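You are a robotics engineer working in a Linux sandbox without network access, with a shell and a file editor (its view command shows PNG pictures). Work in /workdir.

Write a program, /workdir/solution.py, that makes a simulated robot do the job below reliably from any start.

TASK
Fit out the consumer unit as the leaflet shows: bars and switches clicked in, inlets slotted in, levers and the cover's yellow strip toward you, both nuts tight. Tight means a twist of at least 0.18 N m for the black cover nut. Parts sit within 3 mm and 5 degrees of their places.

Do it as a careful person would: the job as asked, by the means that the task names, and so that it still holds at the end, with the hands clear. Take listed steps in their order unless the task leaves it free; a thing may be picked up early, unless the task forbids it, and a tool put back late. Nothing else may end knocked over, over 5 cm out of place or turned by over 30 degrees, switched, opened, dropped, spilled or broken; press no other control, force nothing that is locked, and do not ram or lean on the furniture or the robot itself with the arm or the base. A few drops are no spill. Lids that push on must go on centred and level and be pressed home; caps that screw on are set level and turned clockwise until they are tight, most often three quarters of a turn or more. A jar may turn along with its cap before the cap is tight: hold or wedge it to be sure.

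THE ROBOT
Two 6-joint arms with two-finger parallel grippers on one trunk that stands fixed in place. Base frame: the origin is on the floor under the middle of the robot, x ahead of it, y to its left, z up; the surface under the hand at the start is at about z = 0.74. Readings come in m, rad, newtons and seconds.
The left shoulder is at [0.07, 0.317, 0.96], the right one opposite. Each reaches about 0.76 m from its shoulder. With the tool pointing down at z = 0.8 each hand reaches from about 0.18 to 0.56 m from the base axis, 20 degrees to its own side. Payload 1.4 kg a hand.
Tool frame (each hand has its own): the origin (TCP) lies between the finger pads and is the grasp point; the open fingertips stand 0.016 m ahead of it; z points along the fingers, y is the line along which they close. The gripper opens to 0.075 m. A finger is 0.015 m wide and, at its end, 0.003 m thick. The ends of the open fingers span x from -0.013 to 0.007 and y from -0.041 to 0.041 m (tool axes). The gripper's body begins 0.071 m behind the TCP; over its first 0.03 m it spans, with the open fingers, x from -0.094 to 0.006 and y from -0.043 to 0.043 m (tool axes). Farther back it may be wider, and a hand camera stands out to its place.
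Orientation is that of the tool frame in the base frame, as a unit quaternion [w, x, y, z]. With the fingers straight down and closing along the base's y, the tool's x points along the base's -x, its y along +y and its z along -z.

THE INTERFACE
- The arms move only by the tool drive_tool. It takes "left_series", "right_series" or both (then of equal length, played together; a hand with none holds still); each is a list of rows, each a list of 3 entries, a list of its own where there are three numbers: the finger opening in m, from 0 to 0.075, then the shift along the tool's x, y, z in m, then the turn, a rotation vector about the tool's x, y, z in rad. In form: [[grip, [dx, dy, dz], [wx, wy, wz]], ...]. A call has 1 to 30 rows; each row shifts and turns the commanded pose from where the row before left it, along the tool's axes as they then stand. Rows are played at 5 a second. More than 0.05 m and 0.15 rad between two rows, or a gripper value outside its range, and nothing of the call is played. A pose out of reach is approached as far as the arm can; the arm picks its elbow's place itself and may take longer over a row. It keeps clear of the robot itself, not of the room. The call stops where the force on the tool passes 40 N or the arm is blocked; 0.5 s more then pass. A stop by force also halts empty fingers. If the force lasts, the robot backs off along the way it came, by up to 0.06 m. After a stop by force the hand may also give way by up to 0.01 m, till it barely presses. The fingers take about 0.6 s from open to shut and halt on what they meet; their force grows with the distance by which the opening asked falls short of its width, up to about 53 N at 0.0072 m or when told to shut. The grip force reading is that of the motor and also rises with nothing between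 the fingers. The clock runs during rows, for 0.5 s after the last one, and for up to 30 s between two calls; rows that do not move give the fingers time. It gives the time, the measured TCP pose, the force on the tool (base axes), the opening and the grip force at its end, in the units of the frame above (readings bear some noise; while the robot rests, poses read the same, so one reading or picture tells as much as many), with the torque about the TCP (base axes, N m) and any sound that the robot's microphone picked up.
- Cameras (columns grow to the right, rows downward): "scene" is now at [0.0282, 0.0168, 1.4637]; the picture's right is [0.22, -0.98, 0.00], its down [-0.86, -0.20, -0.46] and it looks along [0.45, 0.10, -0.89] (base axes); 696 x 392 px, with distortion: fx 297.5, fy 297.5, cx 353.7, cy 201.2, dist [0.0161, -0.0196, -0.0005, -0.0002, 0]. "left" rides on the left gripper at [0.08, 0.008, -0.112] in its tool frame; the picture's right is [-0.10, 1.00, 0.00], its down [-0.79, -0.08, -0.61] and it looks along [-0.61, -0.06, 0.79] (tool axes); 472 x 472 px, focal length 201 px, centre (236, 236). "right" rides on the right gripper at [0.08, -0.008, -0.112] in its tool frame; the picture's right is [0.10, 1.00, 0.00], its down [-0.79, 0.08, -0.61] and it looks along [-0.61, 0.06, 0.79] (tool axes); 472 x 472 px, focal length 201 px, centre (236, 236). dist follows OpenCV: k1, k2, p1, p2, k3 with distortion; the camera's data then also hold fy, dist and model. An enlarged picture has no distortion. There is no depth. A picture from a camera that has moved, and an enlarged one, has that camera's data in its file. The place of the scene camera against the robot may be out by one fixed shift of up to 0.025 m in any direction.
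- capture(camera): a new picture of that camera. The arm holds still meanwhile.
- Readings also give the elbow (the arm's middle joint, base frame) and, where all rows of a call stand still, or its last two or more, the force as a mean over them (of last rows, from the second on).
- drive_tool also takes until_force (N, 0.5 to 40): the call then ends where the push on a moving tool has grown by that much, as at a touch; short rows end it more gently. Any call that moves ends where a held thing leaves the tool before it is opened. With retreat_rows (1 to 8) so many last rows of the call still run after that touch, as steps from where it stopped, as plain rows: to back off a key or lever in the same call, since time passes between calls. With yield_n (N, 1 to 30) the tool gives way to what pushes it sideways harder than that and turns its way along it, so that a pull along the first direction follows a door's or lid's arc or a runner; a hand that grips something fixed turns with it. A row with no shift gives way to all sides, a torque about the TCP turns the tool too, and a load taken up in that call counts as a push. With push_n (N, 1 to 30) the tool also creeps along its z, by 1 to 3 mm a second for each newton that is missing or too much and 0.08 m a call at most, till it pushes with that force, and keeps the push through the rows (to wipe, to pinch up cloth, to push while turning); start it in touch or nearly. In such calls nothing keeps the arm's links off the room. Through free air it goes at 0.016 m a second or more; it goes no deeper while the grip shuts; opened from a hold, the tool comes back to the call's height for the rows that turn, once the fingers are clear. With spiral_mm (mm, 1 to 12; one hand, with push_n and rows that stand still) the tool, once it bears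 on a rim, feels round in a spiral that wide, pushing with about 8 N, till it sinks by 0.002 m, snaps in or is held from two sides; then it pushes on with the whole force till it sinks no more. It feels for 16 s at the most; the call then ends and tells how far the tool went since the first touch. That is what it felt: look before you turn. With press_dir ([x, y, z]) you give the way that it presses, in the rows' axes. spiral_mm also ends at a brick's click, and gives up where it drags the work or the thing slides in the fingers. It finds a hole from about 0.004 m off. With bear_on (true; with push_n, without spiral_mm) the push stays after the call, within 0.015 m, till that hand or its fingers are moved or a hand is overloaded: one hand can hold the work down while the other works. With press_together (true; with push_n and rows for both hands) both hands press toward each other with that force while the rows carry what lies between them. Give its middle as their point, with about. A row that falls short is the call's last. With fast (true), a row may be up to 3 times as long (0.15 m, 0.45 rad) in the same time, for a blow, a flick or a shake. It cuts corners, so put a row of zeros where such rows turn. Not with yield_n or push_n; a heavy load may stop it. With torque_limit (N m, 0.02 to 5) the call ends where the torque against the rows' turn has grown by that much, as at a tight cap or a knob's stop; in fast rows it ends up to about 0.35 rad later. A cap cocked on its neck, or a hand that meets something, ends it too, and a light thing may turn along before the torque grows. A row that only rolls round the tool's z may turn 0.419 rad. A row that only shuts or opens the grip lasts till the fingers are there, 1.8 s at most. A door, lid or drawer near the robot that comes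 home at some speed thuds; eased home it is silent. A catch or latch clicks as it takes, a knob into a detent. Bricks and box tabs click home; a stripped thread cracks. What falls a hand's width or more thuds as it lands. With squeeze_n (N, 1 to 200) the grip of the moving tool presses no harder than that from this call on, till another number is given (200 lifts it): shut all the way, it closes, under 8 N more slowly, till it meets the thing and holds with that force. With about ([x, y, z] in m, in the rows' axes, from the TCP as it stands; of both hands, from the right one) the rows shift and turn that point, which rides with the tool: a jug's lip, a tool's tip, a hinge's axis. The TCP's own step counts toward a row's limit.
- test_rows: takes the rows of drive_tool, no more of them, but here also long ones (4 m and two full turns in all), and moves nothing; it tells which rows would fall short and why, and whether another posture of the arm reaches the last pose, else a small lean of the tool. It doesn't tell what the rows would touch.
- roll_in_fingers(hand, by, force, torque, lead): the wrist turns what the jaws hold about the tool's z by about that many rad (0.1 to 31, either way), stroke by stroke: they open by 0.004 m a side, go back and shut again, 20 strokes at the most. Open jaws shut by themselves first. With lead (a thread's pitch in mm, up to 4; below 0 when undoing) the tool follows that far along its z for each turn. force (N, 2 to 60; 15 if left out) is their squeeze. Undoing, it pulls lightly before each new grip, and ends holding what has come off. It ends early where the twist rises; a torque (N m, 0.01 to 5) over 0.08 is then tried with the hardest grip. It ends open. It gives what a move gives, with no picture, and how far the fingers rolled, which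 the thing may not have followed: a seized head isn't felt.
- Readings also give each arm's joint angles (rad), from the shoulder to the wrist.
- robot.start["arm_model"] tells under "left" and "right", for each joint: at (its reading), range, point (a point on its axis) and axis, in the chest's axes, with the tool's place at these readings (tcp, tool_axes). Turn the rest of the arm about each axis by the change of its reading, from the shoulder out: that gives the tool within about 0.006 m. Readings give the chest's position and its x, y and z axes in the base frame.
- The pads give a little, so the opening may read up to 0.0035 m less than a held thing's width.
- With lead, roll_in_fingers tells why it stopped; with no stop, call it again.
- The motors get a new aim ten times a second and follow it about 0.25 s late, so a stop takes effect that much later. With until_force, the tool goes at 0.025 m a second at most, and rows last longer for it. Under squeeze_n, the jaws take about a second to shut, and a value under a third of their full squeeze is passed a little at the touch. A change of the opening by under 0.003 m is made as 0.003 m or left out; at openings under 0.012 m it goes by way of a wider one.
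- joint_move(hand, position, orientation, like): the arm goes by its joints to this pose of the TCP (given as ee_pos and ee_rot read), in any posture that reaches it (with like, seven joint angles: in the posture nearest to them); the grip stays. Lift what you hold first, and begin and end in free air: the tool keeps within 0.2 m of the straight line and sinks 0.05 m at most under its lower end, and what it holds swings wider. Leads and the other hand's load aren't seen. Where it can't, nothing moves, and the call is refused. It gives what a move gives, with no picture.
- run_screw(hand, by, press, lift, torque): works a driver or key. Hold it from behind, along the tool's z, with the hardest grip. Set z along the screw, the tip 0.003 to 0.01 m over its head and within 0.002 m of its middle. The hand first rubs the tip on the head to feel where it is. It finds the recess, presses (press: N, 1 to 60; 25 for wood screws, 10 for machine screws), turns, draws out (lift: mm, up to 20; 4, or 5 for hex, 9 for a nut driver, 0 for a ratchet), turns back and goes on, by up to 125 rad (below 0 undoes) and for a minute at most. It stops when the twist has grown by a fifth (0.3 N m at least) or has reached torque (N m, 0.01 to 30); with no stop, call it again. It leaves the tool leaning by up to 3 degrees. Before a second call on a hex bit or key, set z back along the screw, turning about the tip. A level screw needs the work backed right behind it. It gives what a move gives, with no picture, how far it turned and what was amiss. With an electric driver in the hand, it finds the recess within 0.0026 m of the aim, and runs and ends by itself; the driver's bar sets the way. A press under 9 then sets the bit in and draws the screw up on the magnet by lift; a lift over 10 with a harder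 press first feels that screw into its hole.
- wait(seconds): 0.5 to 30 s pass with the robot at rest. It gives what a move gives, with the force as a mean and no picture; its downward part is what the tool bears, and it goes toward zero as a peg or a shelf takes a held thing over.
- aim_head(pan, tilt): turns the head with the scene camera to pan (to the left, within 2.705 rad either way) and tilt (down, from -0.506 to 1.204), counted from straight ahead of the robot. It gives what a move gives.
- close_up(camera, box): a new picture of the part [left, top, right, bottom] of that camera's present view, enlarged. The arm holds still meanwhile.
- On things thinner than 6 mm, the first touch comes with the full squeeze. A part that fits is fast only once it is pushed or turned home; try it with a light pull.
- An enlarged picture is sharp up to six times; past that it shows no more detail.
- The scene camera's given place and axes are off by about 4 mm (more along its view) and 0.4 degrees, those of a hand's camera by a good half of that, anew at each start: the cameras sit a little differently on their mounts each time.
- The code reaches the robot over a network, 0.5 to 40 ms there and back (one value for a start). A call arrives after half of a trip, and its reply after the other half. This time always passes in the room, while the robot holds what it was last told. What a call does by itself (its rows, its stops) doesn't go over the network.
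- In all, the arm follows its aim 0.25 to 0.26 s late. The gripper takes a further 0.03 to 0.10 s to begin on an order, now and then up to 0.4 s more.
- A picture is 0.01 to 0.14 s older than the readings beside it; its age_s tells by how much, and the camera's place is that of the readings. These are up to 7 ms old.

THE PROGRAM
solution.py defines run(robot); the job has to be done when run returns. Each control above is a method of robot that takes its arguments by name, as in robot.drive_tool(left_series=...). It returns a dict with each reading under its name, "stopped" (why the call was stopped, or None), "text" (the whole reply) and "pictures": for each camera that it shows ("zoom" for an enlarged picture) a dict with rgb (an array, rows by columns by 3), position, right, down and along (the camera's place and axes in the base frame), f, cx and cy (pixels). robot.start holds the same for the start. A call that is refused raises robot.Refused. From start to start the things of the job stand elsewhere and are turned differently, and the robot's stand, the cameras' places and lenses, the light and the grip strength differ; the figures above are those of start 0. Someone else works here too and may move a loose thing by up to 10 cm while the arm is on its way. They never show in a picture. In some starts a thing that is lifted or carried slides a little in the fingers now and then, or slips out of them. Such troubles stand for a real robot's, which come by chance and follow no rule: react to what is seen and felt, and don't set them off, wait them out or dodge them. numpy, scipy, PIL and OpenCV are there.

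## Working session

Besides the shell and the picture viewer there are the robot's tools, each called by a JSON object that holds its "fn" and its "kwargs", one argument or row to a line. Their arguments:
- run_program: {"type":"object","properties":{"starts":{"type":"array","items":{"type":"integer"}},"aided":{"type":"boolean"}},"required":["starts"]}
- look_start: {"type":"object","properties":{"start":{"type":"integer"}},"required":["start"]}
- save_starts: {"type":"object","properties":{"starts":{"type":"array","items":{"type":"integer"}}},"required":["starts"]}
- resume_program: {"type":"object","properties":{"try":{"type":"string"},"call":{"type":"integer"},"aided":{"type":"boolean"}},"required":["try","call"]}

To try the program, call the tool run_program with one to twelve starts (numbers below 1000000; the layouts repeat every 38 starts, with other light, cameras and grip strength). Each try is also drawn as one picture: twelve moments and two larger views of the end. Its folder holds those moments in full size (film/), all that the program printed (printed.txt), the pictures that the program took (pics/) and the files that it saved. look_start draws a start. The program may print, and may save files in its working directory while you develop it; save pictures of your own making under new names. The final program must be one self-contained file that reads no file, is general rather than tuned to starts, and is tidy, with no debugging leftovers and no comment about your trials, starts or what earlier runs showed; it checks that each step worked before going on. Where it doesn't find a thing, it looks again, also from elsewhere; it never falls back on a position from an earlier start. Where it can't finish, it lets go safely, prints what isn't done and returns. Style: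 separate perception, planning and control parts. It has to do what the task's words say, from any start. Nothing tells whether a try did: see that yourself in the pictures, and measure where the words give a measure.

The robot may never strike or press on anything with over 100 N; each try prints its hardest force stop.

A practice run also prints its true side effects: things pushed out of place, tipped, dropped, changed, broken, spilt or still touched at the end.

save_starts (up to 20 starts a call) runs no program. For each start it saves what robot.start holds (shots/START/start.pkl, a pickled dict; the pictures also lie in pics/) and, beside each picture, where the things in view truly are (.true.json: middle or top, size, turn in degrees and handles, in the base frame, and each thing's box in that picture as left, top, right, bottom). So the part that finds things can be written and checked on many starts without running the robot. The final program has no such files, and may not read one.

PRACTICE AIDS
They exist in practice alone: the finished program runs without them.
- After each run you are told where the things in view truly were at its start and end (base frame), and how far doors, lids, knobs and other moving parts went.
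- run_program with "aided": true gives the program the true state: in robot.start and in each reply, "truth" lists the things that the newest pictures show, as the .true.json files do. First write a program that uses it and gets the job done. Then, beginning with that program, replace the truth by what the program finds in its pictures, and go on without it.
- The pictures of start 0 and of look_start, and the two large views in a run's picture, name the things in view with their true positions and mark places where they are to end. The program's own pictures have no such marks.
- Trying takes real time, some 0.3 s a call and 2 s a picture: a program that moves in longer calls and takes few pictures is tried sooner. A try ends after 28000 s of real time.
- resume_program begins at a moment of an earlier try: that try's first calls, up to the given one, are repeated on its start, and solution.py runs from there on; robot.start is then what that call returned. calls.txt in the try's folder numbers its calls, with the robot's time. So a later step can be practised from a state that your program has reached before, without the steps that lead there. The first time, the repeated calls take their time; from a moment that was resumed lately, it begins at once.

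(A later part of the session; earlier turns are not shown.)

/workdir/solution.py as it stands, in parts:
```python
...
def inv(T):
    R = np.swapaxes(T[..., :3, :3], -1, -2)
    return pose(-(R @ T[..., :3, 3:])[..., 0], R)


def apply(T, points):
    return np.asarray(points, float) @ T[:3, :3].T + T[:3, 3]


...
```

```bash
cd /workdir && sed -n 1331,1760p solution.py
```

```text
# ======================================================================================
# Planning: grasps, set-downs and ways
# ======================================================================================

PAD = np.array([-1, 0, 8]) * MM  # the point of the tool that is put on a pinch
OPEN, FINGER_GAP = 0.075, 6 * MM
FINGER_OUTLINE = np.vstack([np.linspace((tip, 0, 16), (root, 0, -34), 51) for tip, root in ((6.5, 6.5), (-5, -54))]) * MM


def mirrored(*points):
    return sorted({(sx * x, sy * y, z) for x, y, z in points for sx in SIDES for sy in SIDES})


def pinches(kind):
    """Where a thing can be held: closing axis, width, points (mm), cost to carry and to mount it so."""
    never = np.inf
    if kind in SWITCHES:
        width, aside = (17.7, 2.5) if kind == "breaker" else (35.7, 7)
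        return [(EY, 44.2, [(0, 0, 56)], 0, 0), (EY, 44.2, [(0, 0, 59)], 0.05, 0.05),
                (EY, 44.2, mirrored((aside, 0, 59)), 0.1, 0.1), (EY, 44.2, [(aside + 2.5, 0, 59)], 0.15, 0.15),
                (EY, 44.2, [(aside + 2.5, 0, 62)], 0.25, 0.25), (EY, 44.2, mirrored((width / 2 - 2, 0, 59)), 0.7, never),
                (EX, width, [(0, 0, 48)], 0.1, never), (EX, width, mirrored((0, 28, 35)), 0.4, never),
                (EZ, 44, mirrored((aside, 36, 22)), 0.5, never)]
    if kind in BARS:
        return [(EY, 13, [(0, 0, 12)], 0, 0), (EY, 13, [(0, 0, 14.5)], 0.1, 0.1),
                (EX, 60, mirrored((0, 3.5, 11)), 0.05, never), (EX, 60, mirrored((0, 4.5, 14)), 0.15, never),
                (EX, 60, mirrored((0, 6, 14)), 0.3, never), (EX, 60, [(0, 0, 16.5)], 0.3, 0.8),
                (EZ, 26, mirrored((0, 3.5, 13)), 0.2, never), (EZ, 26, mirrored((14, 6, 13)), 0.4, never)]
    if kind == "inlet":
        return [(EY, 14.8, [(0, 0, 22)], 0, 0), (EY, 14.8, [(0, 0, 29)], 0.1, 0.1),
                (EX, 44, [(0, 0, 24)], 0.2, never), (EX, 44, [(0, 0, 35), (0, 0, 37.5)], 0.35, 0.1),
                (EX, 44, mirrored((0, 2.5, 24), (0, 5, 26)), 0.3, never), (EZ, 36, mirrored((0, 2.5, 18)), 0.2, never)]
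    if kind == "nut":
        return [(EX, 24, [(0, 0, 21)], 0, 0), (EX, 24, mirrored((0, 0, 15), (0, 2.5, 23)), 0.3, never)]
    return [(EY, 52.8, mirrored((x, 0, z)), cost + x / 70, cost + x / 70)
            for x in (0, 20, 40, 70) for z, cost in ((43, 0), (45.5, 0.2), (47, 0.4))]


def pulls(kind):
    """Pinches at the very edge of a lying bar or switch, good enough to drag it: at its foot, an end or its top."""
    if kind in BARS:
        sites = ((EX, 60, (0, 7, -2)), (EX, 56, (0, 7, 25)), (EZ, 25, (27, 7, 12.5)))
        return [(axis, width, mirrored(point), 0.5, np.inf) for axis, width, point in sites]
    sites = ((EY, 23.2, 29.4, -5, 0.2), (EZ, 44, 39, 22, 0), (EY, 44.2, 0, 64, 0))
    return [(axis, width, mirrored((SHAPES[kind].high[0] / MM - depth, y, z)), cost + 2 / depth, np.inf)
            for axis, width, y, z, cost in sites for depth in (3, 9)]


class Grasps:
    """All grasps of one kind of thing, as arrays over (pinch and side, tilt)."""

    def __init__(self, kind, places=pinches, step=5):
        poses, rest, tilts = [], [], np.arange(0, 360, step) * DEG
        for axis, width, points, carry, mount in places(kind):
            for point, side in itertools.product(points, SIDES):
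                across = np.roll(axis, 1)
                R = rot(tilts[:, None] * axis) @ np.column_stack([np.cross(side * axis, across), side * axis, across])
                poses.append(pose(np.array(point) * MM - R @ PAD, R))
                rest.append((width * MM, carry, mount))
        self.T, self.shape = np.array(poses), SHAPES[kind]
        self.width, carry, self.mount_cost = np.repeat(np.array(rest).T[..., None], len(tilts), 2)
        self.cost = np.where(self.fit_round(self.T, opening_for(self.width)), carry, np.inf)
        if kind in SWITCHES and kind != "main switch":  # the fingers should not rub the nose of the neighbour on the left
            x, _, z = np.moveaxis(apply_each(self.T, FINGER_OUTLINE), -1, 0)
            beyond = np.where(z < 66 * MM, -x - SHAPES[kind].high[0], -MM).max(-1) / MM
            self.mount_cost = self.mount_cost + 0.15 * (beyond + 1) + 0.6 * np.maximum(beyond - 4, 0)

    def fit_round(self, tools, opening):
        """Whether the open gripper keeps clear of the thing, at these poses in the thing's frame."""
        return (self.shape.distance(gripper_points(tools, opening), 0.04) - GRIPPER[:, 3]).min(-1) > 1.4 * MM


grasps_of = functools.cache(Grasps)


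def gripper_spheres():
    """Spheres that fill the shut gripper: centre, radius, and the side to which each opens."""
    rows = [(88, 0, -123, 17, 0)] + [(x, 0, -122, 9, 0) for x in (0, 20, 40, 60)]
    rows += [(-44, 0, z, 30, 0) for z in (-100, -130, -160)] + [(-83, 0, -98, 15, 0)]
    rows += [(x, y, -76, 12, 0) for x in (-82, -57, -31, -6) for y in (-33, -11, 11, 33)]
    for side in SIDES:
        rows += [(x, side * y, z, 2, side) for x, z in ((-92, -54), (4, -54), (-44, -65)) for y in (6, 18, 30)]
        for z in (14.6, 10, 5, -1, -8, -16, -25, -35, -48):
            back = np.interp(-z, (-16, 34, 48), (-5, -54, -78))
            radius = np.interp(-z, (-16, 10, 52), (1.3, 4, 13))
            count = int(np.ceil((6.5 - back) / (radius + 6))) + 1
            rows += [(x, side * radius, z, radius, side) for x in np.linspace(back + 1.4 * radius, 6.5 - radius, count)]
    return np.array(rows) * (MM, MM, MM, MM, 1)


GRIPPER = gripper_spheres()
TIPS = GRIPPER[:, 2] > -0.02


def gripper_points(T, opening):
    local = GRIPPER[:, :3] + (np.asarray(opening)[..., None] / 2 * GRIPPER[:, 4])[..., None] * EY
    return apply_each(T, local)


def hand_points(kinematics, T, opening):
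    centres = gripper_points(T, opening)
    centres[:, :5] += kinematics.camera_skew * GRIPPER[:5, :1] * T[:, None, :3, 1]
    return centres


def arm_spheres(model, q, opening):
    """Centres and radii, margins included, of spheres round gripper, wrist and forearm."""
    joints, axes, T = model.rough_chain(q)
    wrist = [joints[:, 4] + s * axes[:, 4] for s in (0, 0.035, 0.07)]
    forearm = [joints[:, 3] + s * (joints[:, 2] - joints[:, 3]) for s in (0, 0.2, 0.4)]
    centres = np.concatenate([hand_points(model.kinematics, T, opening), np.stack(wrist + forearm, 1)], 1)
    return centres, np.r_[GRIPPER[:, 3] + 0.03 * np.linalg.norm(GRIPPER[:, :3] - 2 * PAD, axis=1), [0.048] * 6]


def room_to_itself(kinematics, q, opening, load=np.zeros((0, 3))):
    """How far hand and load keep from the upper arm, and the hand from the trunk as the robot reckons it, less a margin."""
    joints, _, T = kinematics.chain(q)
    centres = hand_points(kinematics, T, opening)
    upper, offsets = joints[:, 2:3] - joints[:, 1:2], np.concatenate([centres, apply_each(T, load)], 1) - joints[:, 1:2]
    along = np.clip((offsets * upper).sum(2, keepdims=True) / kinematics.UPPER ** 2, -0.3, 1)
    to_arm = (np.linalg.norm(offsets - along * upper, axis=2) - np.r_[GRIPPER[:, 3], [0.01] * len(load)]).min(1) - 0.05
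    radii = GRIPPER[:, 3] + 0.026 * (np.arange(len(GRIPPER)) == 0)
    return np.minimum(to_arm, slack(centres, radii, [Body("trunk", np.eye(4))], 0.04)[:, 0]) - 7 * MM


def slack(centres, radii, bodies, far=0.03):
    """For each set of spheres, its distance from each body, up to `far`."""
    result = np.full((len(centres), len(bodies)), far)
    points, radii = centres.reshape(-1, 3), np.broadcast_to(radii, centres.shape[:2]).ravel()
    (x, y, z), reach = np.ascontiguousarray(points.T), radii + far
    for k, body in enumerate(bodies):
        middle, half = body.middle, np.abs(body.T[:3, :3]) @ (body.shape.high - body.shape.middle)
        close = np.flatnonzero(np.abs(y - middle[1]) < half[1] + reach)
        close = close[(np.abs(x[close] - middle[0]) < half[0] + reach[close]) & (z[close] < middle[2] + half[2] + reach[close])]
        if len(close):
            distance = body.shape.distance(apply(inv(body.T), points[close]), reach[close]) - radii[close]
            np.minimum.at(result[:, k], close // centres.shape[1], distance)
    return result


def skewed(tools, angle):
    """Tool poses turned about the upright through their pads."""
    R = rot(angle * EZ) @ tools[..., :3, :3]
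    return pose(tools[..., :3, 3] + (tools[..., :3, :3] - R) @ PAD, R)


def opening_for(width, skew=0):
    return np.minimum(width + 2 * FINGER_GAP + 0.07 * abs(skew), OPEN)


# A pose of a thing along its way. With a skew, the fingers come at an angle and turn the thing as they shut.
Stage = collections.namedtuple("Stage", "role T price skew", defaults=(0, 0))
Move = collections.namedtuple("Move", "cost aim grasp hand width skew source pick place target blockers")


class Planner:
    """Finds the cheapest chain of grasps and set-downs that brings a thing to its place."""
    LIFT = 0.06
    LEAST_ROOM = 0.07
    BLOCKER_COST = 2.5
    LEANS = {0: 0, 1: 0.15, -1: 0.15, 2: 0.5, -2: 0.5}  # steps of tilt at which a thing may be let go, and their costs

    def __init__(self, world, models):
        self.world, self.models = world, models
        self.shunned = []  # hands and tool poses that have failed

    def free_spots(self, body, waiting=(), count=6):
        """Roomy places on the table, well apart, within easy reach and clear of the moves that are waiting."""
        x, y = np.mgrid[0.235:0.62:0.015, -0.66:0.67:0.015].reshape(2, -1)
        spots = np.column_stack([x, y, np.full_like(x, TABLE_Z)])
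        need = 0.1 if body.kind == "cover" else body.shape.radius
        room = slack(spots[:, None], 0.0, self.world.others(body), need + 0.08).min(1) - need
        inside = self.world.inside_table(spots) - need
        room = np.minimum(room, 3 * (inside - 0.01))
        reach = np.array([np.linalg.norm(spots[:, :2] - m.kinematics.root[:2], axis=1) for m in self.models.values()])
        usable = (room > 8 * MM) & (reach.min(0) < 0.52)
        for move in waiting:
            model = self.models[move.hand]
            centres, radii = arm_spheres(model, model.rough_joints(np.array([move.pick, move.place]))[0], np.full(2, OPEN))
            beside = np.linalg.norm((spots[:, None, None] - centres)[..., :2], axis=3) > radii + need + 0.02
            usable &= (beside | (centres[..., 2] - radii > TABLE_Z + 0.09)).all((1, 2))
        strain = np.maximum(np.abs(reach - 0.38) - 0.06, 0)
        merit, chosen = room + 0.7 * np.minimum(inside, 0.1) - 0.05 * np.linalg.norm(spots - body.middle, axis=1), []
        for cost in itertools.islice(itertools.cycle((strain[0], strain[1], strain.sum(0))), count):
            worth = np.where(usable, merit - cost, -np.inf)
            if worth.max() > -np.inf:
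                chosen.append(spots[worth.argmax()])
                usable &= np.linalg.norm(spots - chosen[-1], axis=1) > 0.07
        return chosen

    def _stations(self, body, waiting):
        """Poses in which the thing could be set down on the way: upright, or on the side toward which it lies."""
        x, y, z = body.T[2, :3]
        side = np.copysign(EX, x) if abs(x) > abs(y) and body.kind in LATCHING else np.copysign(EY, y)
        ups = [EZ] if z > 0.8 else [EZ, side]
        return [resting(body.kind, up, x, y, yaw) for x, y, _ in self.free_spots(body, waiting)
                for up in ups for yaw in np.arange(0, 360, 20) * DEG]

    def _strain(self, hand, tools):
        """What it costs an arm to take these poses; infinite where it cannot."""
        model = self.models[hand]
        (q, room), (_, above) = (model.reach(raised(tools, z)) for z in (0, self.LIFT))
        room, bend = np.min([room, above, 1.25 - np.abs(q[..., 4])], 0), model.kinematics.bend(q)
        cost = 0.3 * (1 + tools[..., 2, 2]) + 0.5 * np.exp(-np.abs(room) / 0.12) + np.exp(-(bend / 0.55) ** 2)
        return np.where(room > self.LEAST_ROOM, cost, np.inf)

    def _reach_costs(self, grasps, stages):
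        """Costs over (stage, hand, pinch, tilt) as far as the arms' reach, the table and the thing decide them."""
        costs = np.full((len(stages), len(HANDS)) + grasps.cost.shape, np.inf, np.float32)
        poses = np.array([stage.T for stage in stages])
        sorts = np.array([(stage.skew, stage.price, *stage.T[2].round(4)) for stage in stages])
        for sort in np.unique(sorts, axis=0):
            rows = np.flatnonzero((sorts == sort).all(1))
            T = skewed(poses[rows[0]] @ grasps.T, sort[0])
            level = (np.abs(T[..., 2, 1]) < 0.35) & (T[..., 2, 2] < -0.2) & np.isfinite(grasps.cost)
            low = gripper_points(T[level], grasps.width[level])[..., 2] - GRIPPER[:, 3] + 0.04 * (GRIPPER[:, 2] - 0.016)
            clear = low.min(1) > TABLE_Z + MM
            if sort[0]:
                clear &= grasps.fit_round(inv(poses[rows[0]]) @ T[level], opening_for(grasps.width[level], sort[0]))
            pinch, tilt = np.argwhere(level)[clear].T
            tools = skewed(poses[rows, None] @ grasps.T[pinch, tilt], sort[0])
            for h, hand in enumerate(HANDS):
                costs[rows[:, None], h, pinch, tilt] = sort[1] + grasps.cost[pinch, tilt] / 2 + self._strain(hand, tools)
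        return costs

    def _slack(self, hand, tools, opening, bodies):
        """The room between the arm and each body; the last is the trunk, which overhangs the table."""
        model = self.models[hand]
        q, above = (model.rough_joints(shifted(tools, z * EZ))[0] for z in (0, self.LIFT))
        gaps = slack(*arm_spheres(model, q, opening), bodies, 0.012)
        for joints in (q, (q + above) / 2, above) * int(tools[:, 0, 3].min() < 0.38):
            gaps[:, -1] = np.minimum(gaps[:, -1], room_to_itself(model.kinematics, joints, opening))
        return gaps

    def _grasp_slack(self, hand, stage, grasps, widths, bodies):
        """The same for grasps at a stage; where a thing is taken, nothing may be caught between the fingers either."""
        tools, opening = skewed(stage.T @ grasps, stage.skew), opening_for(widths, stage.skew)
        gaps = self._slack(hand, tools, opening, bodies)
        for narrower in (widths + 2 * MM, (widths + opening) / 2) * (stage.role == "start"):
            gaps = np.minimum(gaps, slack(gripper_points(tools, narrower)[:, TIPS], GRIPPER[TIPS, 3], bodies, 0.012))
        return gaps

    def _add_clutter(self, costs, grasps, stage, bodies, prices):
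        """Adds to one stage's costs what it takes to pass close by bodies or to move them away."""
        for h, hand in enumerate(HANDS):
            open_ = np.isfinite(costs[h])
            if open_.any():
                gaps = self._grasp_slack(hand, stage, grasps.T[open_], grasps.width[open_], bodies)
                costs[h][open_] += np.where(gaps < MM, prices, 0).sum(1) + 0.4 * np.exp(-np.abs(gaps).min(1) / (3 * MM))

    @staticmethod
    def _starts(body):
        if body.kind == "nut" and abs(body.T[2, 2]) > 0.9:
            return [Stage("start", T) for T in same_poses("nut", body.T)]
        skews = (0,) if body.kind == "cover" else (0, 1, -1, 2, -2, 3, -3)
        return [Stage("start", body.T, 0.6 * abs(k) ** 1.6, 11 * DEG * k) for k in skews]

    @staticmethod
    def _goals(kind, place):
        """Where a part can be let go. To gain reach it may be high or lean toward the robot; it then settles."""
        options = [(np.eye(4), 0)]
        if kind == "inlet":
            options += [(pose(drop * MM * EZ), 0.06 * drop) for drop in (6, 12)]
        for lean in (3, 6, 9, 11, 13, 15, 17) * (kind in SWITCHES):
            T = turned(np.eye(4), lean * DEG * EX, (0, -25 * MM, 3 * MM))
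            skid = 0.3 * MM * max(lean - 7, 0)  # of the front foot, as the switch tips upright
            rise = max(-2 * MM - apply(T, -40 * MM * EY)[2], 0)
            options.append((shifted(T, (0, skid, rise)), 0.3 + 0.06 * lean + 0.15 * max(lean - 10, 0)))
        for lean in range(2, 16) if kind == "cover" else ():
            T = turned(np.eye(4), lean * DEG * EX, (COVER_TOP - 2.5) * MM * EZ)
            rise = -apply(T, -95 * MM * EY)[2] - (COVER_SEAT - RIM) * MM
            options.append((shifted(T, (0, -0.55 * max(rise - STUD_FREE * MM, 0), rise)), 0.1 * lean + 0.02 * lean ** 2))
        return [Stage("goal", seat @ T, price) for seat in same_poses(kind, place) for T, price in options]

    @staticmethod
    def _slant_costs(kind, grasps):
        """A slanted hand presses badly, and its camera then sees a nut's bore or an inlet's length badly."""
        slant = 1 + grasps.T[..., 2, 2]
        unseen = 12 * np.maximum(slant - 0.1, 0) * (grasps.width < 0.03) * (kind in ("inlet", "nut"))
        return (2.5 if kind in LATCHING else 1) * slant + 4 * np.maximum(slant - 0.18, 0) + unseen

    def _stages(self, body, place, keep):
        """Where a thing can be taken, set down on the way and mounted."""
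        stations = self._stations(body, dict(keep).values())
        stages = self._starts(body) + [Stage("station", T) for T in stations]
        if self.world.over_unit(body):  # the fingertips may have to reach under it
            stages += [Stage("station", raised(T, 5 * MM), 1.5) for T in stations]
        return stages if place is None else stages + self._goals(body.kind, place)

    def _prices(self, bodies, keep):
        """What it costs to move each of these bodies out of the way."""
        return np.array([np.inf if body.fixed or body in keep or body.kind == "cover" else self.BLOCKER_COST for body in bodies])

    def _shun(self, costs, grasps, stages):
        """Adds to the costs of the grasps that are like those which have failed."""
        for (hand, tool), (node, stage) in itertools.product(self.shunned, enumerate(stages)):
            if np.linalg.norm(stage.T[:3, 3] - tool[:3, 3]) < 0.09:
                tools = skewed(stage.T @ grasps.T, stage.skew)
                alike = np.einsum("ij,...ij", tool[:3, :3], tools[..., :3, :3]) > 2.9
                costs[node, HANDS.index(hand)] += 0.6 * alike * (np.linalg.norm(tools[..., :3, 3] - tool[:3, 3], axis=-1) < 0.02)

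    def next_move(self, body, place=None, keep=()):
        """The cheaper of lifting a thing and dragging it; or None."""
        moves = self.first_move(body, place, keep), self.drag(body, keep)
        return min(filter(None, moves), key=lambda move: move.cost, default=None)

    def _pick_costs(self, body, grasps, others, keep=()):
        """The costs over (start, hand, pinch, tilt) of taking a thing among these others."""
        stages = self._starts(body)
        costs = self._reach_costs(grasps, stages)
        for stage_costs, stage in zip(costs, stages):
            self._add_clutter(stage_costs, grasps, stage, others, self._prices(others, keep))
        return costs

    def hemmed_in(self, part, place):
        """The loose things that would be much harder to take once a part is in its place."""
        now = [body for body in self.world.others(None) if body.fixed]
        mounted = Body(part.kind, place)

        def cost(body, others):
            return self._pick_costs(body, grasps_of(body.kind), others, others).min()

        return [body for body in near(mounted, self.world.loose(), 0.12)
                if body is not part and cost(body, [mounted] + now) > cost(body, now) + 1]

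    def drag(self, body, keep):
        """A move that pulls a far, lying bar or switch nearer; or None."""
        homes = np.array([(self.models[hand].kinematics.root - body.middle) * (1, 1, 0) for hand in HANDS])
        lying = abs(body.T[2, int(body.kind in BARS)]) > 0.9
        if body.kind not in LATCHING or not lying or np.linalg.norm(homes, axis=1).min() < 0.58:
            return None
        grasps, others, stages = grasps_of(body.kind, pulls, 2), self.world.others(body), self._starts(body)
        costs, prices = self._pick_costs(body, grasps, others, keep), self._prices(others, keep)
        self._shun(costs, grasps, stages)
        node, h, pinch, tilt = np.unravel_index(costs.argmin(), costs.shape)
        pick, width = skewed(body.T @ grasps.T[pinch, tilt], stages[node].skew), grasps.width[pinch, tilt]
        opening, aim, best = opening_for(width, stages[node].skew), min(np.linalg.norm(homes[h]) - 0.05, 0.61), None
        for length, angle in itertools.product((0.03, 0.06, 0.09), np.arange(-45, 46, 15) * DEG):
            shifts = np.linspace(0, rot(angle * EZ) @ unit(homes[h]) * length, 5)[1:]
            gaps = np.minimum(self._slack(HANDS[h], shifted(pick, shifts), np.full(4, opening), others),
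                              slack(apply(body.T, body.shape.points) + shifts[:, None], 3 * MM, others)).min(0)
            miss = abs(np.linalg.norm(homes[h] - shifts[-1]) - aim)
            cost = 4.3 + costs.min() + prices[gaps < MM].sum() + 10 * miss + 0.3 * abs(angle)
            if cost < (best.cost if best else np.inf):
                blockers = list(itertools.compress(others, gaps < MM))
                best = Move(cost, "drag", (h, pinch, tilt), HANDS[h], width, stages[node].skew, body.T, pick,
                            shifted(pick, shifts[-1]), shifted(body.T, shifts[-1]), blockers)
        return best

    def first_move(self, body, place=None, keep=(), grasp=None):
        """The first move toward a place in the unit, or else out of the way; `keep` maps things to their waiting moves."""
        grasps, others, stages = grasps_of(body.kind), self.world.others(body), self._stages(body, place, keep)
        role, costs = np.array([stage.role for stage in stages]), self._reach_costs(grasps, stages)
        costs[role == "goal"] += grasps.mount_cost + self._slant_costs(body.kind, grasps)
        self._shun(costs, grasps, stages)
        if grasp:
            costs[role == "start"] = np.inf
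            costs[(0,) + grasp] = 0
        checked = np.zeros(len(stages), bool)
        checked[0] = bool(grasp)
        while True:
            cost, chain, (h, pinch, tilt) = self._cheapest(costs, role, "station" if place is None else "goal")
            if not np.isfinite(cost):
                return None
            if checked[chain].all():
                break
            for node in set(chain) - set(np.flatnonzero(checked)):
                stage = stages[node]
                prices = self._prices(others, others if stage.role == "station" else keep)
                self._add_clutter(costs[node], grasps, stage, others, prices)
                if stage.role == "station" and not self.world.has_room(body, stage.T):
                    costs[node] = np.inf
                checked[node] = True
        source, target = stages[chain[0]], stages[chain[1]]
        pick, width = skewed(source.T @ grasps.T[pinch, tilt], source.skew), grasps.width[pinch, tilt]
        aim = "mount" if target.role == "goal" else "set down"
        leans = {0: 0} if aim == "mount" else self.LEANS
        lean = min(leans, key=lambda k: costs[chain[1], h, pinch].take(tilt + k, mode="wrap") + leans[k])
        holds = grasps.T[pinch].take([[tilt], [tilt + lean]], 0, mode="wrap")
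        gaps = [self._grasp_slack(HANDS[h], stage, hold, width[None], others)[0] for stage, hold in zip((source, target), holds)]
        blockers = list(itertools.compress(others, np.min(gaps, 0) < MM))
        return Move(cost, aim, (h, pinch, tilt), HANDS[h], width, source.skew, source.T, pick,
                    target.T @ holds[1, 0], target.T, blockers)

    def poke(self, point):
        """A hand and a pose in which its shut fingertips bear on a point from above; or None."""
        yaw, tilt = np.mgrid[0:360:10, -44:45:4].reshape(2, -1, 1) * DEG
        R = rot(yaw * EZ) @ rot((np.pi + tilt) * EY)
        corner = np.where(R[:, 2, :1] < 0, (6.5, 0, 16), (-5, 0, 16)) * MM
        tools = pose(point - (R @ corner[..., None])[..., 0], R)
        costs = np.array([self._strain(hand, tools) + 4 * (1 + R[:, 2, 2]) + (tilt[:, 0] == 0) for hand in HANDS])
        for hand, row in zip(HANDS, costs):
            gaps = self._slack(hand, raised(tools, 2 * MM), np.zeros(len(tools)), self.world.others(None))
            row[gaps.min(1) < MM] = np.inf
        h, best = np.unravel_index(costs.argmin(), costs.shape)
        if np.isfinite(costs.min()):
            return HANDS[h], tools[best]

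    def stroke(self, nut):
        """A hand, and the tool's poses in the nut's frame for a long clockwise stroke; or None."""
        grasps, others = grasps_of("nut"), self.world.others(nut)
        poses = np.array(same_poses("nut", nut.T))[::-1]
        stages = [Stage("goal", T) for T in poses]
        costs = self._reach_costs(grasps, stages) + grasps.mount_cost + 1 + grasps.T[..., 2, 2]
        for stage_costs, stage in zip(costs, stages):
            self._add_clutter(stage_costs, grasps, stage, others, np.inf)
        counts = np.arange(3, 16)
        totals = np.array([sum(np.roll(costs, -k, 0) for k in range(count)) / count + 10 / (count - 1) for count in counts])
        length, first, h, pinch, tilt = np.unravel_index(totals.argmin(), totals.shape)
        if np.isfinite(totals.min()):
            return HANDS[h], inv(nut.T) @ np.roll(poses, -first, 0)[:counts[length]] @ grasps.T[pinch, tilt]

    def _cheapest(self, costs, role, aim):
        """The cost of the best chain, the poses along it, and its first grasp."""
        arrive = costs.copy()
        for lean, price in self.LEANS.items():
            np.minimum(arrive, np.roll(costs, -lean, -1) + price, arrive, where=(role == "station")[:, None, None, None])
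        leave, arrive = costs.reshape(len(costs), -1), arrive.reshape(len(costs), -1)
        ends = np.where(role == aim, 0, np.inf).astype(np.float32)
        to_go = ends
        for _ in range(4):
            holding = arrive + np.where(role == "start", np.inf, to_go)[:, None]
            options = 1 + leave + holding.min(0)
            to_go = np.minimum(ends, options.min(1))
        chain = [np.where(role == "start", to_go, np.inf).argmin()]
        while role[chain[-1]] != aim and np.isfinite(to_go[chain[-1]]):
            chain.append(holding[:, options[chain[-1]].argmin()].argmin())
        return to_go[chain[0]], chain, np.unravel_index(options[chain[0]].argmin(), costs.shape[1:])
```

```bash
cd /workdir && sed -n 1899,2118p solution.py
```

```text
class Arm:
    """Drives one arm to true poses in spite of its friction, and keeps track of what it holds."""
    ROW_SHIFT, ROW_TURN = 0.04, 0.13
    CLEAR_VIEW = (88, 0, 384, 296)  # the part of the hand camera's view above the gripper's body

    def __init__(self, robot, hand):
        self.robot, self.hand, start = robot, hand, robot.start
        self.kinematics = Kinematics(hand, start["arm_model"][hand], np.array(start["chest position"]))
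        self.model, self.lag = ArmModel(self.kinematics), Lag(self.kinematics)
        self.q, self.play = self.kinematics.from_reading(start[hand + "_joint angles"]), np.zeros(6)
        self.snaps, self.pops, self.slipped = 0, 0, False
        self.note(start)
        self.mount = inv(self.read_pose) @ camera_pose(start["pictures"][hand])
        self.command, self.sent, self.grip = self.q, self.read_pose, OPEN
        self.colours, self.adrift = None, True
        self.held, self.hold = None, np.eye(4)

    def note(self, reply):
        q = self.kinematics.from_reading(reply[self.hand + "_joint angles"])
        self.model.moved(q - self.q)
        self.q, self.reply = q, reply
        heard = str(reply.get("heard"))
        self.snaps += heard.count("snap") + heard.count("click")
        self.pops += heard.count("pop")
        self.opening = reply[self.hand + "_gripper_width"]
        self.force = np.array(reply[self.hand + "_wrist_force"])
        rotation = Rotation.from_quat(np.roll(reply[self.hand + "_ee_rot"], -1))
        self.read_pose = pose(reply[self.hand + "_ee_pos"], rotation.as_matrix())

    @property
    def pose(self):
        return self.model.tool(self.q, self.play)

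    @property
    def held_pose(self):
        return self.pose @ self.hold

    def take(self, body):
        """Notes that the hand now holds this body, or nothing."""
        self.held, self.hold = body, inv(self.pose) @ body.T if body else np.eye(4)
        self.slipped = False
        weight = WEIGHTS[body.kind] if body else 0
        self.lag.restart([-1], weight, 0.3 * weight)

    def jump(self, q):
        """Goes to these joint angles by the robot's own way; only for free air."""
        T = self.kinematics.forward(q)
        quaternion = np.roll(Rotation.from_matrix(T[:3, :3]).as_quat(), 1)
        self.play = np.clip(self.play + (q - self.q) / ArmModel.HALF_PLAY, -1, 1)
        self.note(self.robot.joint_move(hand=self.hand, position=T[:3, 3].tolist(), orientation=quaternion.tolist()))
        self.command, self.sent, self.adrift = np.array(q), T, False
        self.lag.restart(range(6), 0, 0.001)

    def lose_command(self):
        """Notes that the robot has set its command by itself, near the pose that it reads."""
        self.command, self.sent, self.adrift = self.q, self.kinematics.forward(self.q), True
        self.lag.restart(range(6), 0, 0.015)

    def send(self, commands, **options):
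        """Plays commanded joint angles as rows of the tool; rows count to four decimals."""
        rows = []
        for T in self.kinematics.forward(commands):
            count = int(max(np.divide(gap(self.sent, T), (0.049, 0.148)))) + 1
            for part in between(self.sent, T, np.arange(1, count + 1) / count):
                step = inv(self.sent) @ part
                twist = np.r_[step[:3, 3], rotvec(step)].round(4)
                twist *= np.abs(twist).max() > 1.5e-4
                self.sent = self.sent @ pose(twist[:3], rot(twist[3:]))
                rows.append([float(self.grip), twist[:3].tolist(), twist[3:].tolist()])
        self.command = commands[-1]
        for first in range(0, len(rows), 30):
            self.note(self.robot.drive_tool(**{self.hand + "_series": rows[first:first + 30]}, **options))
            if self.reply["stopped"] or "out of reach" in self.reply["text"] and len(commands) > 1:
                self.lose_command()
                self.slipped |= "left the tool" in self.reply["text"]
                raise Trouble("the %s arm fell short: %s" % (self.hand, self.reply["stopped"] or "out of reach"))

    def follow(self, way, speed=1.0, touching=False, **options):
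        """Brings the joints' readings along a way, easing in and out and leading them by their friction."""
        way = np.vstack([self.q, way])
        poses = self.kinematics.forward(way)
        lengths = [max(np.divide(gap(a, b), (self.ROW_SHIFT, self.ROW_TURN))) for a, b in zip(poses, poses[1:])]
        along = np.cumsum([0] + lengths)
        count = int(along[-1] / speed + min(4, along[-1])) + 3
        pace = np.minimum(np.minimum((np.arange(count) + 0.5) / 3, ((count - np.arange(count)) / 6) ** 2), 1)
        stops = along[-1] * np.cumsum(np.r_[0, pace]) / pace.sum()
        rows = np.column_stack([np.interp(stops, along, joint) for joint in way.T])
        if not touching and self.kinematics.bend(rows[-1]) < 0.8:
            rows = self._with_run_up(rows)
        centre = apply(self.hold, self.held.shape.middle) if self.held else PAD
        middle, full = (self.lag.predict(self.q, np.full(6, lead), centre) for lead in (0, 1))
        lead, commands = np.clip((self.command - self.q - middle) / (full - middle), -0.5, 0.5), []
        for before, after in zip(rows, rows[1:]):
            lead = np.clip(lead + (after - before) / 0.0015, -1, 1)
            self.play = np.clip(self.play + (after - before) / ArmModel.HALF_PLAY, -1, 1)
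            commands.append(after + self.lag.predict(after, lead, centre))
        self.send(commands, **options)
        moved = ((self.q - rows[[0, -4]]) * lead).max(0) > 0.006
        self.play = np.clip(self.play - (rows[-1] - self.q) / ArmModel.HALF_PLAY * ~moved, -1, 1)
        if not touching:
            if gap(self.kinematics.forward(self.q), poses[-1])[0] > 0.03:
                raise Trouble("something holds the %s arm back" % self.hand)
            self.lag.learn(self.q, lead, centre, self.command - self.q, moved & (np.abs(lead) == 1))

    def _with_run_up(self, rows):
        """Lets a nearly straight arm end by stretching; else its friction would take a side by chance."""
        bend = self.kinematics.bend(rows[-1])
        fold = (np.sqrt(bend ** 2 + 0.035) - bend) * Kinematics.FOLD
        rows = np.vstack([rows, rows[-1], rows[-1]])
        rows[-5:] += np.outer((0.6, 1, 0.5, 0.15, 0), fold)
        return rows

    def joints_for(self, T):
        """The readings at which the tool gets to T from here, with the play taken up on the way."""
        change = self.model.joints(T, self.play) - self.q
        q = self.model.joints(T, np.where(np.abs(change) > 0.001, np.sign(change), self.play))
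        return np.clip(q, self.kinematics.low + 0.02, self.kinematics.high - 0.02)

    def move(self, *poses, speed=0.3, **options):
        """Brings the tool through these poses in straight lines."""
        way = []
        for A, B in zip((self.pose,) + poses, poses):
            count = int(max(np.divide(gap(A, B), (0.015, 0.2)))) + 1
            way += [self.joints_for(step) for step in between(A, B, np.arange(1, count + 1) / count)]
        self.follow(way, speed, **options)

    def twist(self, poses, torque):
        """Turns a gripped thing through these poses; tells whether it has stopped the hand or thrown it off."""
        try:
            self.move(*poses, speed=1.1, touching=True, torque_limit=torque)
        except Trouble:
            if not any(word in str(self.reply["stopped"]) for word in ("torque", "left the tool")):
                raise
            return True
        return False

    def push(self, force, point=PAD):
        """Adds a force at a point of the tool to what the tool bears on."""
        self.send(np.linspace(self.command, self.command + self.kinematics.give(self.q, point) @ force, 3)[1:])

    def set_grip(self, opening, **options):
        self.grip = min(opening, OPEN)
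        for _ in range(2):
            with contextlib.suppress(Trouble):
                return self.send([self.command], **options)

    def fingers(self):
        T = self.pose
        return [Body("finger " + name, T @ pose(side * self.opening / 2 * EY)) for name, side in zip("-+", SIDES)]

    def picture(self, wide=False):
        if wide:
            data = self.robot.capture(camera=self.hand)["pictures"][self.hand]
            data = dict(data, rgb=data["rgb"][:self.CLEAR_VIEW[3]])
        else:
            data = self.robot.close_up(camera=self.hand, box=list(self.CLEAR_VIEW))["pictures"]["zoom"]
        if self.colours is None:
            self.colours = colour_table(data["rgb"])
        return Picture(data, self.colours, self.pose @ self.mount)

    def find_own_fingers(self):
        """Corrects where the camera sits on the gripper."""
        picture = self.picture(wide=True)
        fit = Fit([picture], self.fingers(), [Freedom([picture], picture.T[:3, 3], 3 * MM)], (), (12, 6, 3, 3), 400)
        if fit.support()[0] > 0.5:
            self.mount = inv(self.pose) @ picture.T

    def look(self, world, target=None, wide=False):
        """Measures the tool, what it holds and a loose target; gives the picture's fit."""
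        picture, start = self.picture(wide), self.pose
        seen = [body for body in world.bodies if body.kind != "leaflet"
                and np.linalg.norm(body.middle - start[:3, 3]) < body.shape.radius + (0.5 if wide else 0.3)
                and picture.holds(picture.project(apply(body.T, body.shape.points))).sum() > 30] or [world.unit]
        rest = [body for body in world.others(None) if body not in seen]
        held, before = [self.held] * bool(self.held), [body.T for body in seen]
        sure_marks = len(seen) > 1 or seen[0].fixed or world.missed_in_vain(seen[0])  # a lone thing may have been moved
        for attempt in range(3 if sure_marks else 1):
            root = self.model.doubt(self.q, self.play, attempt)
            picture.T, fingers = start @ self.mount, self.fingers()
            own = Freedom([picture] + fingers + held, start[:3, 3], basis=root)
            freedoms = [own] + [sliding(body, 2 * MM, min(2 * DEG, 2 * MM / body.shape.radius))
                                for body in seen if not body.fixed]
            for body in held:
                body.T = start @ self.hold
                freedoms.append(gripped(body, start, picture))
            if np.linalg.norm(root[:3]) > 4 * MM:
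                align_roughly(picture, own, world, fingers + held)
            fit = Fit([picture], seen + held, freedoms, fingers + rest, (12, 6, 3))
            share, count = fit.support(*seen)
            fit.picture, fit.good, fit.bad = picture, share > 0.5, share <= 0.5 and count > 150 and sure_marks
            for body, T in zip(seen, before):
                body.T = body.T if body is target and fit.good else T
            if fit.good:
                self.model.learn(self.q, self.play, picture.T @ inv(self.mount), np.linalg.inv(fit.information)[:6, :6], attempt)
            if fit.good or count < 40:
                break
        if self.held:
            self._follow_held(fit, fingers + seen)
        if not fit.good:
            picture.T = start @ self.mount
        return fit

    def choose_hold(self, holds):
        """Finds out in which of these ways the held thing lies in the fingers."""
        picture, tool = self.picture(), self.pose
        refit([picture], self.held, self.fingers(), tool @ holds, lambda: gripped(self.held, tool, picture))
        self.hold = inv(tool) @ self.held.T

    def _follow_held(self, fit, others):
        """Notes how the held thing now lies in the fingers; it is searched for if it seems to have slid."""
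        body, tool = self.held, fit.picture.T @ inv(self.mount)
        hold, support = inv(tool) @ body.T, fit.support(body)[0]
        slid = np.linalg.norm(apply(hold @ inv(self.hold), PAD) - PAD) > 2.5 * MM
        if support > 0.45:
            self.hold = hold
        if slid or support < 0.6:
            better = refit_held(fit.picture, body, others, tool)
            if better > max(0.5, support + (0.03 if slid else 0.15)):
                self.hold = inv(tool) @ body.T
```

```bash
cd /workdir && cat dev/nt.sh; ls -d runs/05[5-9]* runs/06[0-4]* | tr '\n' ' '; for r in $(ls -d runs/05[5-9]* runs/06[0-4]*); do c=$(grep -ci "twist\|torque" $r/printed.txt); [ "$c" -gt 0 ] && echo $r $c; done | tail -8
```

```text
#!/bin/bash
# nt.sh RUN part ntail
awk "/\(part $2\) call/{f=1} /\(part $(($2+1))\) call/{f=0} f" /workdir/runs/$1/log.txt | grep -E "twist|TROUBLE|stroke|crack" | tail -${3:-8} | sed 's/  */ /g; s/\[ /[/g' | cut -c1-130
runs/055_start113 runs/055_start114 runs/055_start115 runs/055_start117 runs/055_start118 runs/055_start120 runs/055_start122 runs/055_start123 runs/056_start125 runs/056_start126 runs/056_start127 runs/056_start128 runs/056_start129 runs/056_start130 runs/056_start131 runs/056_start133 runs/057_start133 runs/057_start134 runs/057_start135 runs/057_start136 runs/057_start137 runs/057_start138 runs/057_start139 runs/057_start140 runs/058_start200 runs/058_start201 runs/058_start202 runs/058_start203 runs/058_start204 runs/058_start205 runs/059_start202 runs/059_start204 runs/059_start205 runs/059_start206 runs/059_start207 runs/059_start208 runs/060_start209 runs/060_start210 runs/060_start211 runs/060_start212 runs/060_start213 runs/060_start214 runs/061_start212 runs/062_start215 runs/062_start216 runs/062_start217 runs/062_start218 runs/062_start219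 runs/062_start220 runs/062_start221 runs/062_start222 runs/063_start218 runs/063_start256 runs/064_start218 runs/064_start218 2
```

```bash
cd /workdir && grep -il "undo\|loosen\|unscrew\|breakaway" dev/*.py; for f in dev/exp1[0-3].py dev/exp2[0-5].py; do echo "$f: $(head -c 300 $f | tr '\n' ' ')"; done; for r in 060_start209 060_start213; do for p in 18 19; do echo == $r $p; bash dev/nt.sh $r $p 9; done; done
```

```text
dev/final_v1.py
dev/final_v2.py
dev/final_v3.py
dev/exp10.py:  def run(robot):   job=Job(Spy(robot)); rng=np.random.default_rng(0)   try:     for arm in job.arms.values(): arm.jump(job.posture(arm, job.PARKED))     for h in HANDS:         arm=job.arms[h]; arm.jump(job.posture(arm,job.READY)); K=arm.kinematics         n=0         while n<260:             q=rng.
dev/exp11.py:  def run(robot):   job,step,move=restore(robot,'029_start27',58); arm=job.arm; R=job.robot   try:     seat=move.target; T=raised(seat,step.mouth)     for side in (1,-1,1,-1):       for x,z,a in ((-1.2, 11, 12), (-1.2, 0, 12), (4, -1, 12), (4,-2.5,6), (3.5, -4, 0), (0, -9, 0)):         P=T@pose((side
dev/exp12.py:  def ins(self,step,seat,attempt):     arm=self.arm     def zoom(t): say(t,keep(Picture(self.robot.close_up(camera=arm.hand,box=[190,150,280,240])['pictures']['zoom'],None)))     self.hover(raised(seat,step.mouth+5*MM),1.2*MM); zoom('hov')     self.carry(raised(seat,step.mouth-6.5*MM),speed=0.1,touch
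dev/exp13.py:  def run(robot):   job,step=restore(robot,'031_start46',361); R=job.robot   try:     body,move=job.choose(step); job.use(move.hand); arm=job.arm; arm.grip=move.opening     job.travel(arm.joints_for(raised(move.pick,Planner.LIFT)))     def meas(tag):         pic=arm.picture(); T0=pic.T; best=None    
dev/exp20.py:  def run(robot):   job=Job(Spy(robot))   try:     job.begin()     root=job.arms['left'].kinematics.root     def choose(step):         b=max((b for b in job.world.loose() if b.kind in WIDE_SWITCHES and abs(b.T[2,0])>.9),key=lambda b:np.linalg.norm(b.middle-root))         m=job.planner.drag(b,()); kee
dev/exp21.py:  def run(robot):   job,step=restore(robot,RUN,CALL)[:2]   for k,v in dict(snaps_before_part=job.snaps(),unheard_latches=0).items(): job.__dict__.setdefault(k,v)   try:     for st in job.steps[[s.name for s in job.steps].index(step.name):][:COUNT]:         job.do(st)     job.use(None)   except Except
dev/exp22.py:  def run(robot):   S=int(''.join(itertools.takewhile(str.isdigit,os.getcwd().split('start')[-1])))   run_,call,count=TABLE[S]   job,step=restore(robot,run_,call)[:2]   try:     for st in job.steps[[s.name for s in job.steps].index(step.name):][:count]:         job.do(st)     job.use(None)   except E
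dev/exp23.py:  def run(robot):   S=int(''.join(itertools.takewhile(str.isdigit,os.getcwd().split('start')[-1])))   job,step,move=restore(robot,*{148:('050_start148',300),110:('049_start110',335)}[S]); arm=job.arm   try:     seat=move.target     drop = (seat - job.world.unit.T @ step.place)[2, 3]     step=step._re
dev/exp24.py:  _run=run; _mount=Job.mount _S=int(''.join(itertools.takewhile(str.isdigit,os.getcwd().split('start')[-1])) or 0) _G=np.random.default_rng(_S) _DROPS={int(_G.integers(0,7)),int(_G.integers(7,16)),16,int(_G.integers(17,19))} def mount(self,step,move):     if self.steps_done in _DROPS:         _DROPS.
dev/exp25.py:  def run(robot):   S=int(''.join(itertools.takewhile(str.isdigit,os.getcwd().split('start')[-1])))   job,step=restore(robot,*{210:('060_start210',1164),212:('060_start212',1027)}[S])[:2]   try:     job.recover()     for st in job.steps[[s.name for s in job.steps].index(step.name):]:         job.do(s
== 060_start209 18
2274 twist False 9 h 2.01 [-0.4 0.4 0.4 -0.1 0.0 -0.1] [-3.3 -4.5 -0.2] 0.00 23.80
2288 twist False 9 h 1.75 [0.0 0.4 0.5 -0.1 0.1 0.2] [-7.0 -8.2 0.4] -0.01 23.40
2303 twist False 9 h 1.49 [-0.4 0.2 -0.8 -0.2 0.1 -0.2] [-3.6 -5.1 -1.0] 0.07 23.80
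2315 twist False 9 h 1.17 [-1.1 0.7 -0.5 -0.4 -0.0 -0.2] [-4.4 -3.9 -0.8] 0.06 24.10
2327 twist False 9 h 0.88 [0.9 0.4 0.7 -0.4 0.2 -0.4] [-3.1 -3.6 -0.3] 0.02 23.80
2341 twist False 9 h 0.57 [-1.2 0.2 0.1 -0.3 0.2 -0.7] [-3.3 -6.0 0.4] 0.14 23.40
2356 twist False 9 h 0.27 [0.4 0.1 -0.4 -0.5 0.8 -1.4] [-3.3 -5.9 -0.2] 0.23 24.30
2370 twist False 9 h 0.19 [0.2 0.4 -0.9 -0.6 0.8 -1.5] [-5.1 -8.4 -0.2] 0.37 24.30
2388 twist False 9 h 0.16 [0.7 0.4 0.3 -0.6 0.7 -1.5] [-3.1 -4.7 0.3] 0.24 24.30
== 060_start209 19
2648 twist False 14 h 1.76 [-0.5 0.1 -1.0 0.3 -0.1 -0.6] [-2.7 -0.1 1.6] 0.03 23.40
2670 twist False 14 h 1.34 [-1.8 0.2 -3.0 0.2 -0.1 -0.2] [-3.5 0.7 -0.1] 0.04 23.40
2688 twist False 14 h 0.97 [-1.2 0.6 -1.0 0.1 -0.0 -0.8] [-2.6 0.2 3.2] 0.07 23.80
2708 twist False 14 h 0.49 [-1.6 0.3 -1.0 0.3 -0.1 -0.6] [-2.1 0.6 2.0] 0.07 24.10
2723 twist True 7 h 0.05 [-2.7 -0.1 -1.2 0.2 -0.3 0.1] [0.9 -0.1 1.3] -0.09 23.20
2731 twist True 0 h -0.20 [-0.4 -0.0 -1.0 0.5 0.2 2.1] [-1.1 0.1 0.7] -0.01 23.20
2752 twist False 14 h -0.37 [-1.4 0.2 0.8 0.2 -0.3 -1.3] [-3.8 -1.3 0.3] 0.17 23.80
2771 twist True 8 h -0.28 [-23.6 2.7 -0.0 -0.5 -5.0 2.0] [-0.5 0.7 0.4] 0.00 0.00
2786 twist True 6 h -0.35 [-22.3 2.5 0.3 -1.1 -4.9 -4.2] [0.2 0.4 -0.3] 0.02 0.00
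== 060_start213 18
2420 twist False 9 h 1.47 [-0.4 0.0 -1.4 -0.3 0.2 -0.5] [-1.2 1.8 0.5] 0.06 24.20
2432 twist False 9 h 1.18 [-0.2 0.1 0.5 0.2 -0.2 -0.1] [-5.8 1.3 0.4] 0.04 23.90
2443 twist False 9 h 0.85 [-0.3 -0.6 3.7 -0.0 -0.1 -0.3] [-9.2 1.5 0.2] 0.11 23.40
2456 twist False 9 h 0.43 [-1.2 -0.1 -1.0 -0.2 -0.1 -0.6] [-3.6 0.8 0.0] 0.06 23.90
2468 twist False 9 h 0.16 [-0.3 -0.0 0.4 -0.3 0.0 -1.0] [-7.4 1.2 0.1] 0.20 23.90
2477 twist True 2 h -0.11 [0.4 0.3 0.2 0.8 0.0 0.3] [-1.3 0.0 -0.9] -0.04 23.40
2485 twist True 2 h -0.14 [-2.9 -0.5 -1.1 1.1 -1.2 0.9] [-3.7 2.0 -2.9] 0.02 23.40
2500 twist False 9 h -0.16 [-2.2 0.0 -0.6 -0.4 -0.5 -0.8] [1.3 -0.9 3.3] 0.07 23.40
2514 twist False 9 h -0.10 [-1.4 -0.9 0.9 -0.4 -0.6 -0.6] [-5.2 0.8 0.3] 0.02 23.70
== 060_start213 19
2683 twist False 10 h 2.39 [0.6 -0.3 0.6 0.0 0.3 -0.4] [-4.9 -1.5 -1.0] 0.07 23.90
2701 twist False 10 h 2.06 [-0.0 -0.2 1.4 0.1 0.1 -0.3] [-6.3 -1.6 -0.4] 0.06 23.40
2718 twist False 10 h 1.64 [1.0 -0.5 0.2 -0.3 0.1 -0.7] [-3.0 -1.3 0.2] 0.07 23.40
2733 twist False 10 h 1.44 [-0.0 -0.1 0.4 0.2 0.2 -0.2] [-8.4 -3.7 -0.5] 0.02 23.40
2748 twist False 10 h 1.08 [0.1 0.0 0.2 0.3 0.3 0.1] [-11.1 -4.7 0.4] 0.05 23.40
2763 twist False 10 h 0.74 [0.7 -0.5 -0.2 0.1 0.5 -0.5] [-5.4 -2.5 0.9] 0.04 23.90
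2780 twist False 10 h 0.42 [0.2 0.4 -0.6 0.1 0.5 -1.2] [-8.2 -4.0 0.3] 0.23 24.20
2791 twist True 2 h 0.29 [-1.8 -0.8 -0.2 -2.0 -0.7 -6.8] [-3.3 -0.8 -2.5] 0.08 23.40
2807 twist False 10 h 0.22 [-0.8 -0.1 -0.7 -0.0 0.1 -1.6] [-5.7 -3.3 0.4] 0.14 24.20
```

```bash
cd /workdir/runs && for r in 067_start244 067_start245 068_start250 068_start252; do echo == $r; tail -9 $r/calls.txt | tr '\n' '|'; echo; done; sed -n 1862,1898p ../solution.py
```

```text
== 067_start244
977 1752.5 s drive_tool|978 1753.4 s drive_tool|979 1760.0 s drive_tool|980 1760.9 s drive_tool|981 1760.9 s close_up|982 1763.9 s drive_tool|983 1764.6 s joint_move|984 1771.2 s drive_tool|985 1773.7 s drive_tool|
== 067_start245
913 1634.4 s drive_tool|914 1635.4 s drive_tool|915 1642.0 s drive_tool|916 1642.9 s drive_tool|917 1642.9 s close_up|918 1645.5 s drive_tool|919 1646.3 s joint_move|920 1652.8 s drive_tool|921 1655.2 s drive_tool|
== 068_start250
942 1669.3 s drive_tool|943 1670.0 s drive_tool|944 1676.6 s drive_tool|945 1677.5 s drive_tool|946 1677.5 s close_up|947 1680.1 s drive_tool|948 1680.9 s joint_move|949 1687.5 s drive_tool|950 1689.9 s drive_tool|
== 068_start252
1090 2008.0 s drive_tool|1091 2009.3 s drive_tool|1092 2010.3 s drive_tool|1093 2011.6 s drive_tool|1094 2011.6 s close_up|1095 2014.2 s drive_tool|1096 2015.0 s joint_move|1097 2021.6 s drive_tool|1098 2023.5 s drive_tool|
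class Lag:
    """Learns how far the command has to lead each joint.

    A Kalman filter holds six values each for: a plain offset, friction, friction that grows with
    the load, and sag under the load; its last value is the weight of the held thing.
    """
    SPREAD = np.r_[[0.002] * 6, [0.003] * 6, [0.03] * 6, [0.03] * 6, 0]
    JITTER = np.diag([0.55 * MM] * 3 + [0.002] * 3)  # of the tool's command

    def __init__(self, kinematics):
        self.kinematics = kinematics
        self.values = np.r_[[0] * 6, 0.006, 0.007, 0.007, 0.009, 0.009, 0.007, [0.05] * 6, [0] * 7]
        self.covariance = np.diag(self.SPREAD ** 2)

    def _terms(self, q, lead, centre):
        load = self.kinematics.weight_torques(q) / self.kinematics.STIFFNESS
        return np.column_stack([np.eye(6), np.diag(lead), np.diag(lead * np.abs(load)), np.diag(load),
                                self.kinematics.give(q, centre)[:, 2]])

    def predict(self, q, lead, centre):
        return self._terms(q, lead, centre) @ self.values

    def learn(self, q, lead, centre, lag, sliding_joints):
        H = self._terms(q, lead, centre)[sliding_joints]
        jitter = np.linalg.solve(self.kinematics.jacobian(q), self.JITTER)[sliding_joints]
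        spread = H @ self.covariance @ H.T + jitter @ jitter.T + 0.0015 ** 2 * np.eye(len(H))
        surprise = lag[sliding_joints] - H @ self.values
        gain = np.linalg.solve(spread, H @ self.covariance).T / max(1, surprise @ np.linalg.solve(spread, surprise) / 25)
        self.values += gain @ surprise
        self.covariance += np.diag(0.003 * self.SPREAD ** 2) - gain @ H @ self.covariance

    def restart(self, which, value, spread):
        """Sets some of the values anew."""
        self.values[which], self.covariance[which], self.covariance[:, which] = value, 0, 0
        self.covariance[which, which] = spread ** 2
```

```bash
cd /workdir && cat > dev/twist_meter.py <<'EOF'
import numpy as np
from scipy.spatial.transform import Rotation as Ro
PAD=[-0.001,0,0.008]
def run(robot):
    r=robot.wait(seconds=0.5)
    h=min(('left','right'),key=lambda h:abs(r[h+'_ee_pos'][1]))
    R=lambda r:Ro.from_quat(np.roll(r[h+'_ee_rot'],-1))
    up=R(r).inv().apply([0,0,1.]); ajar=r[h+'_gripper_width']; R0=R(r)
    state=dict(cmd=0.)
    def step(g,a,**o):
        n=int(abs(a)/0.1)+1
        r=robot.drive_tool(**{h+'_series':[[g,[0,0,0],(up*a/n).tolist()]]*n+[[g,[0,0,0],[0,0,0]]]*2},about=PAD,**o)
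        state['cmd']+=a
        if r['stopped'] or r.get('heard'): print('!',r['stopped'],r.get('heard'))
        return state['cmd'],(R(r)*R0.inv()).as_rotvec()[2],r[h+'_ft_torque'][2]
    def show(tag,rows): print(tag,' '.join('%.1f/%.1f:%.2f'%(np.degrees(c),np.degrees(a),t) for c,a,t in rows))
    def pic(): robot.close_up(camera=h,box=[176,150,296,270])
    print(h,r[h+'_ee_pos'],ajar); pic()
    show('open cw',[step(ajar,-0.03) for _ in range(8)])
    show('open ccw',[step(ajar,0.03) for _ in range(4)])
    r=robot.drive_tool(**{h+'_series':[[0,[0,0,0],[0,0,0]]]}); print('grip',r[h+'_gripper_width']); pic()
    show('shut ccw',[step(0,0.012) for _ in range(16)]); pic()
    show('shut ccw',[step(0,0.04) for _ in range(5)]); pic()
    robot.drive_tool(**{h+'_series':[[ajar,[0,0,0],[0,0,0]]]})
EOF
cp dev/twist_meter.py solution.py
cd runs; for r in 067_start244 067_start245 068_start250 068_start252; do echo == $r; grep -n joint_move $r/calls.txt | tail -6 | cut -d: -f2 | tr '\n' '|'; echo; done
```

```text
== 067_start244
572 941.2 s joint_move|666 1071.5 s joint_move|722 1157.1 s joint_move|844 1414.0 s joint_move|846 1420.5 s joint_move|983 1764.6 s joint_move|
== 067_start245
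615 1010.4 s joint_move|635 1043.8 s joint_move|684 1116.7 s joint_move|800 1381.4 s joint_move|802 1388.5 s joint_move|919 1646.3 s joint_move|
== 068_start250
580 938.6 s joint_move|651 1044.9 s joint_move|700 1123.5 s joint_move|823 1392.7 s joint_move|825 1399.4 s joint_move|948 1680.9 s joint_move|
== 068_start252
751 1274.7 s joint_move|773 1315.6 s joint_move|825 1410.3 s joint_move|947 1704.2 s joint_move|967 1733.4 s joint_move|1096 2015.0 s joint_move|
```

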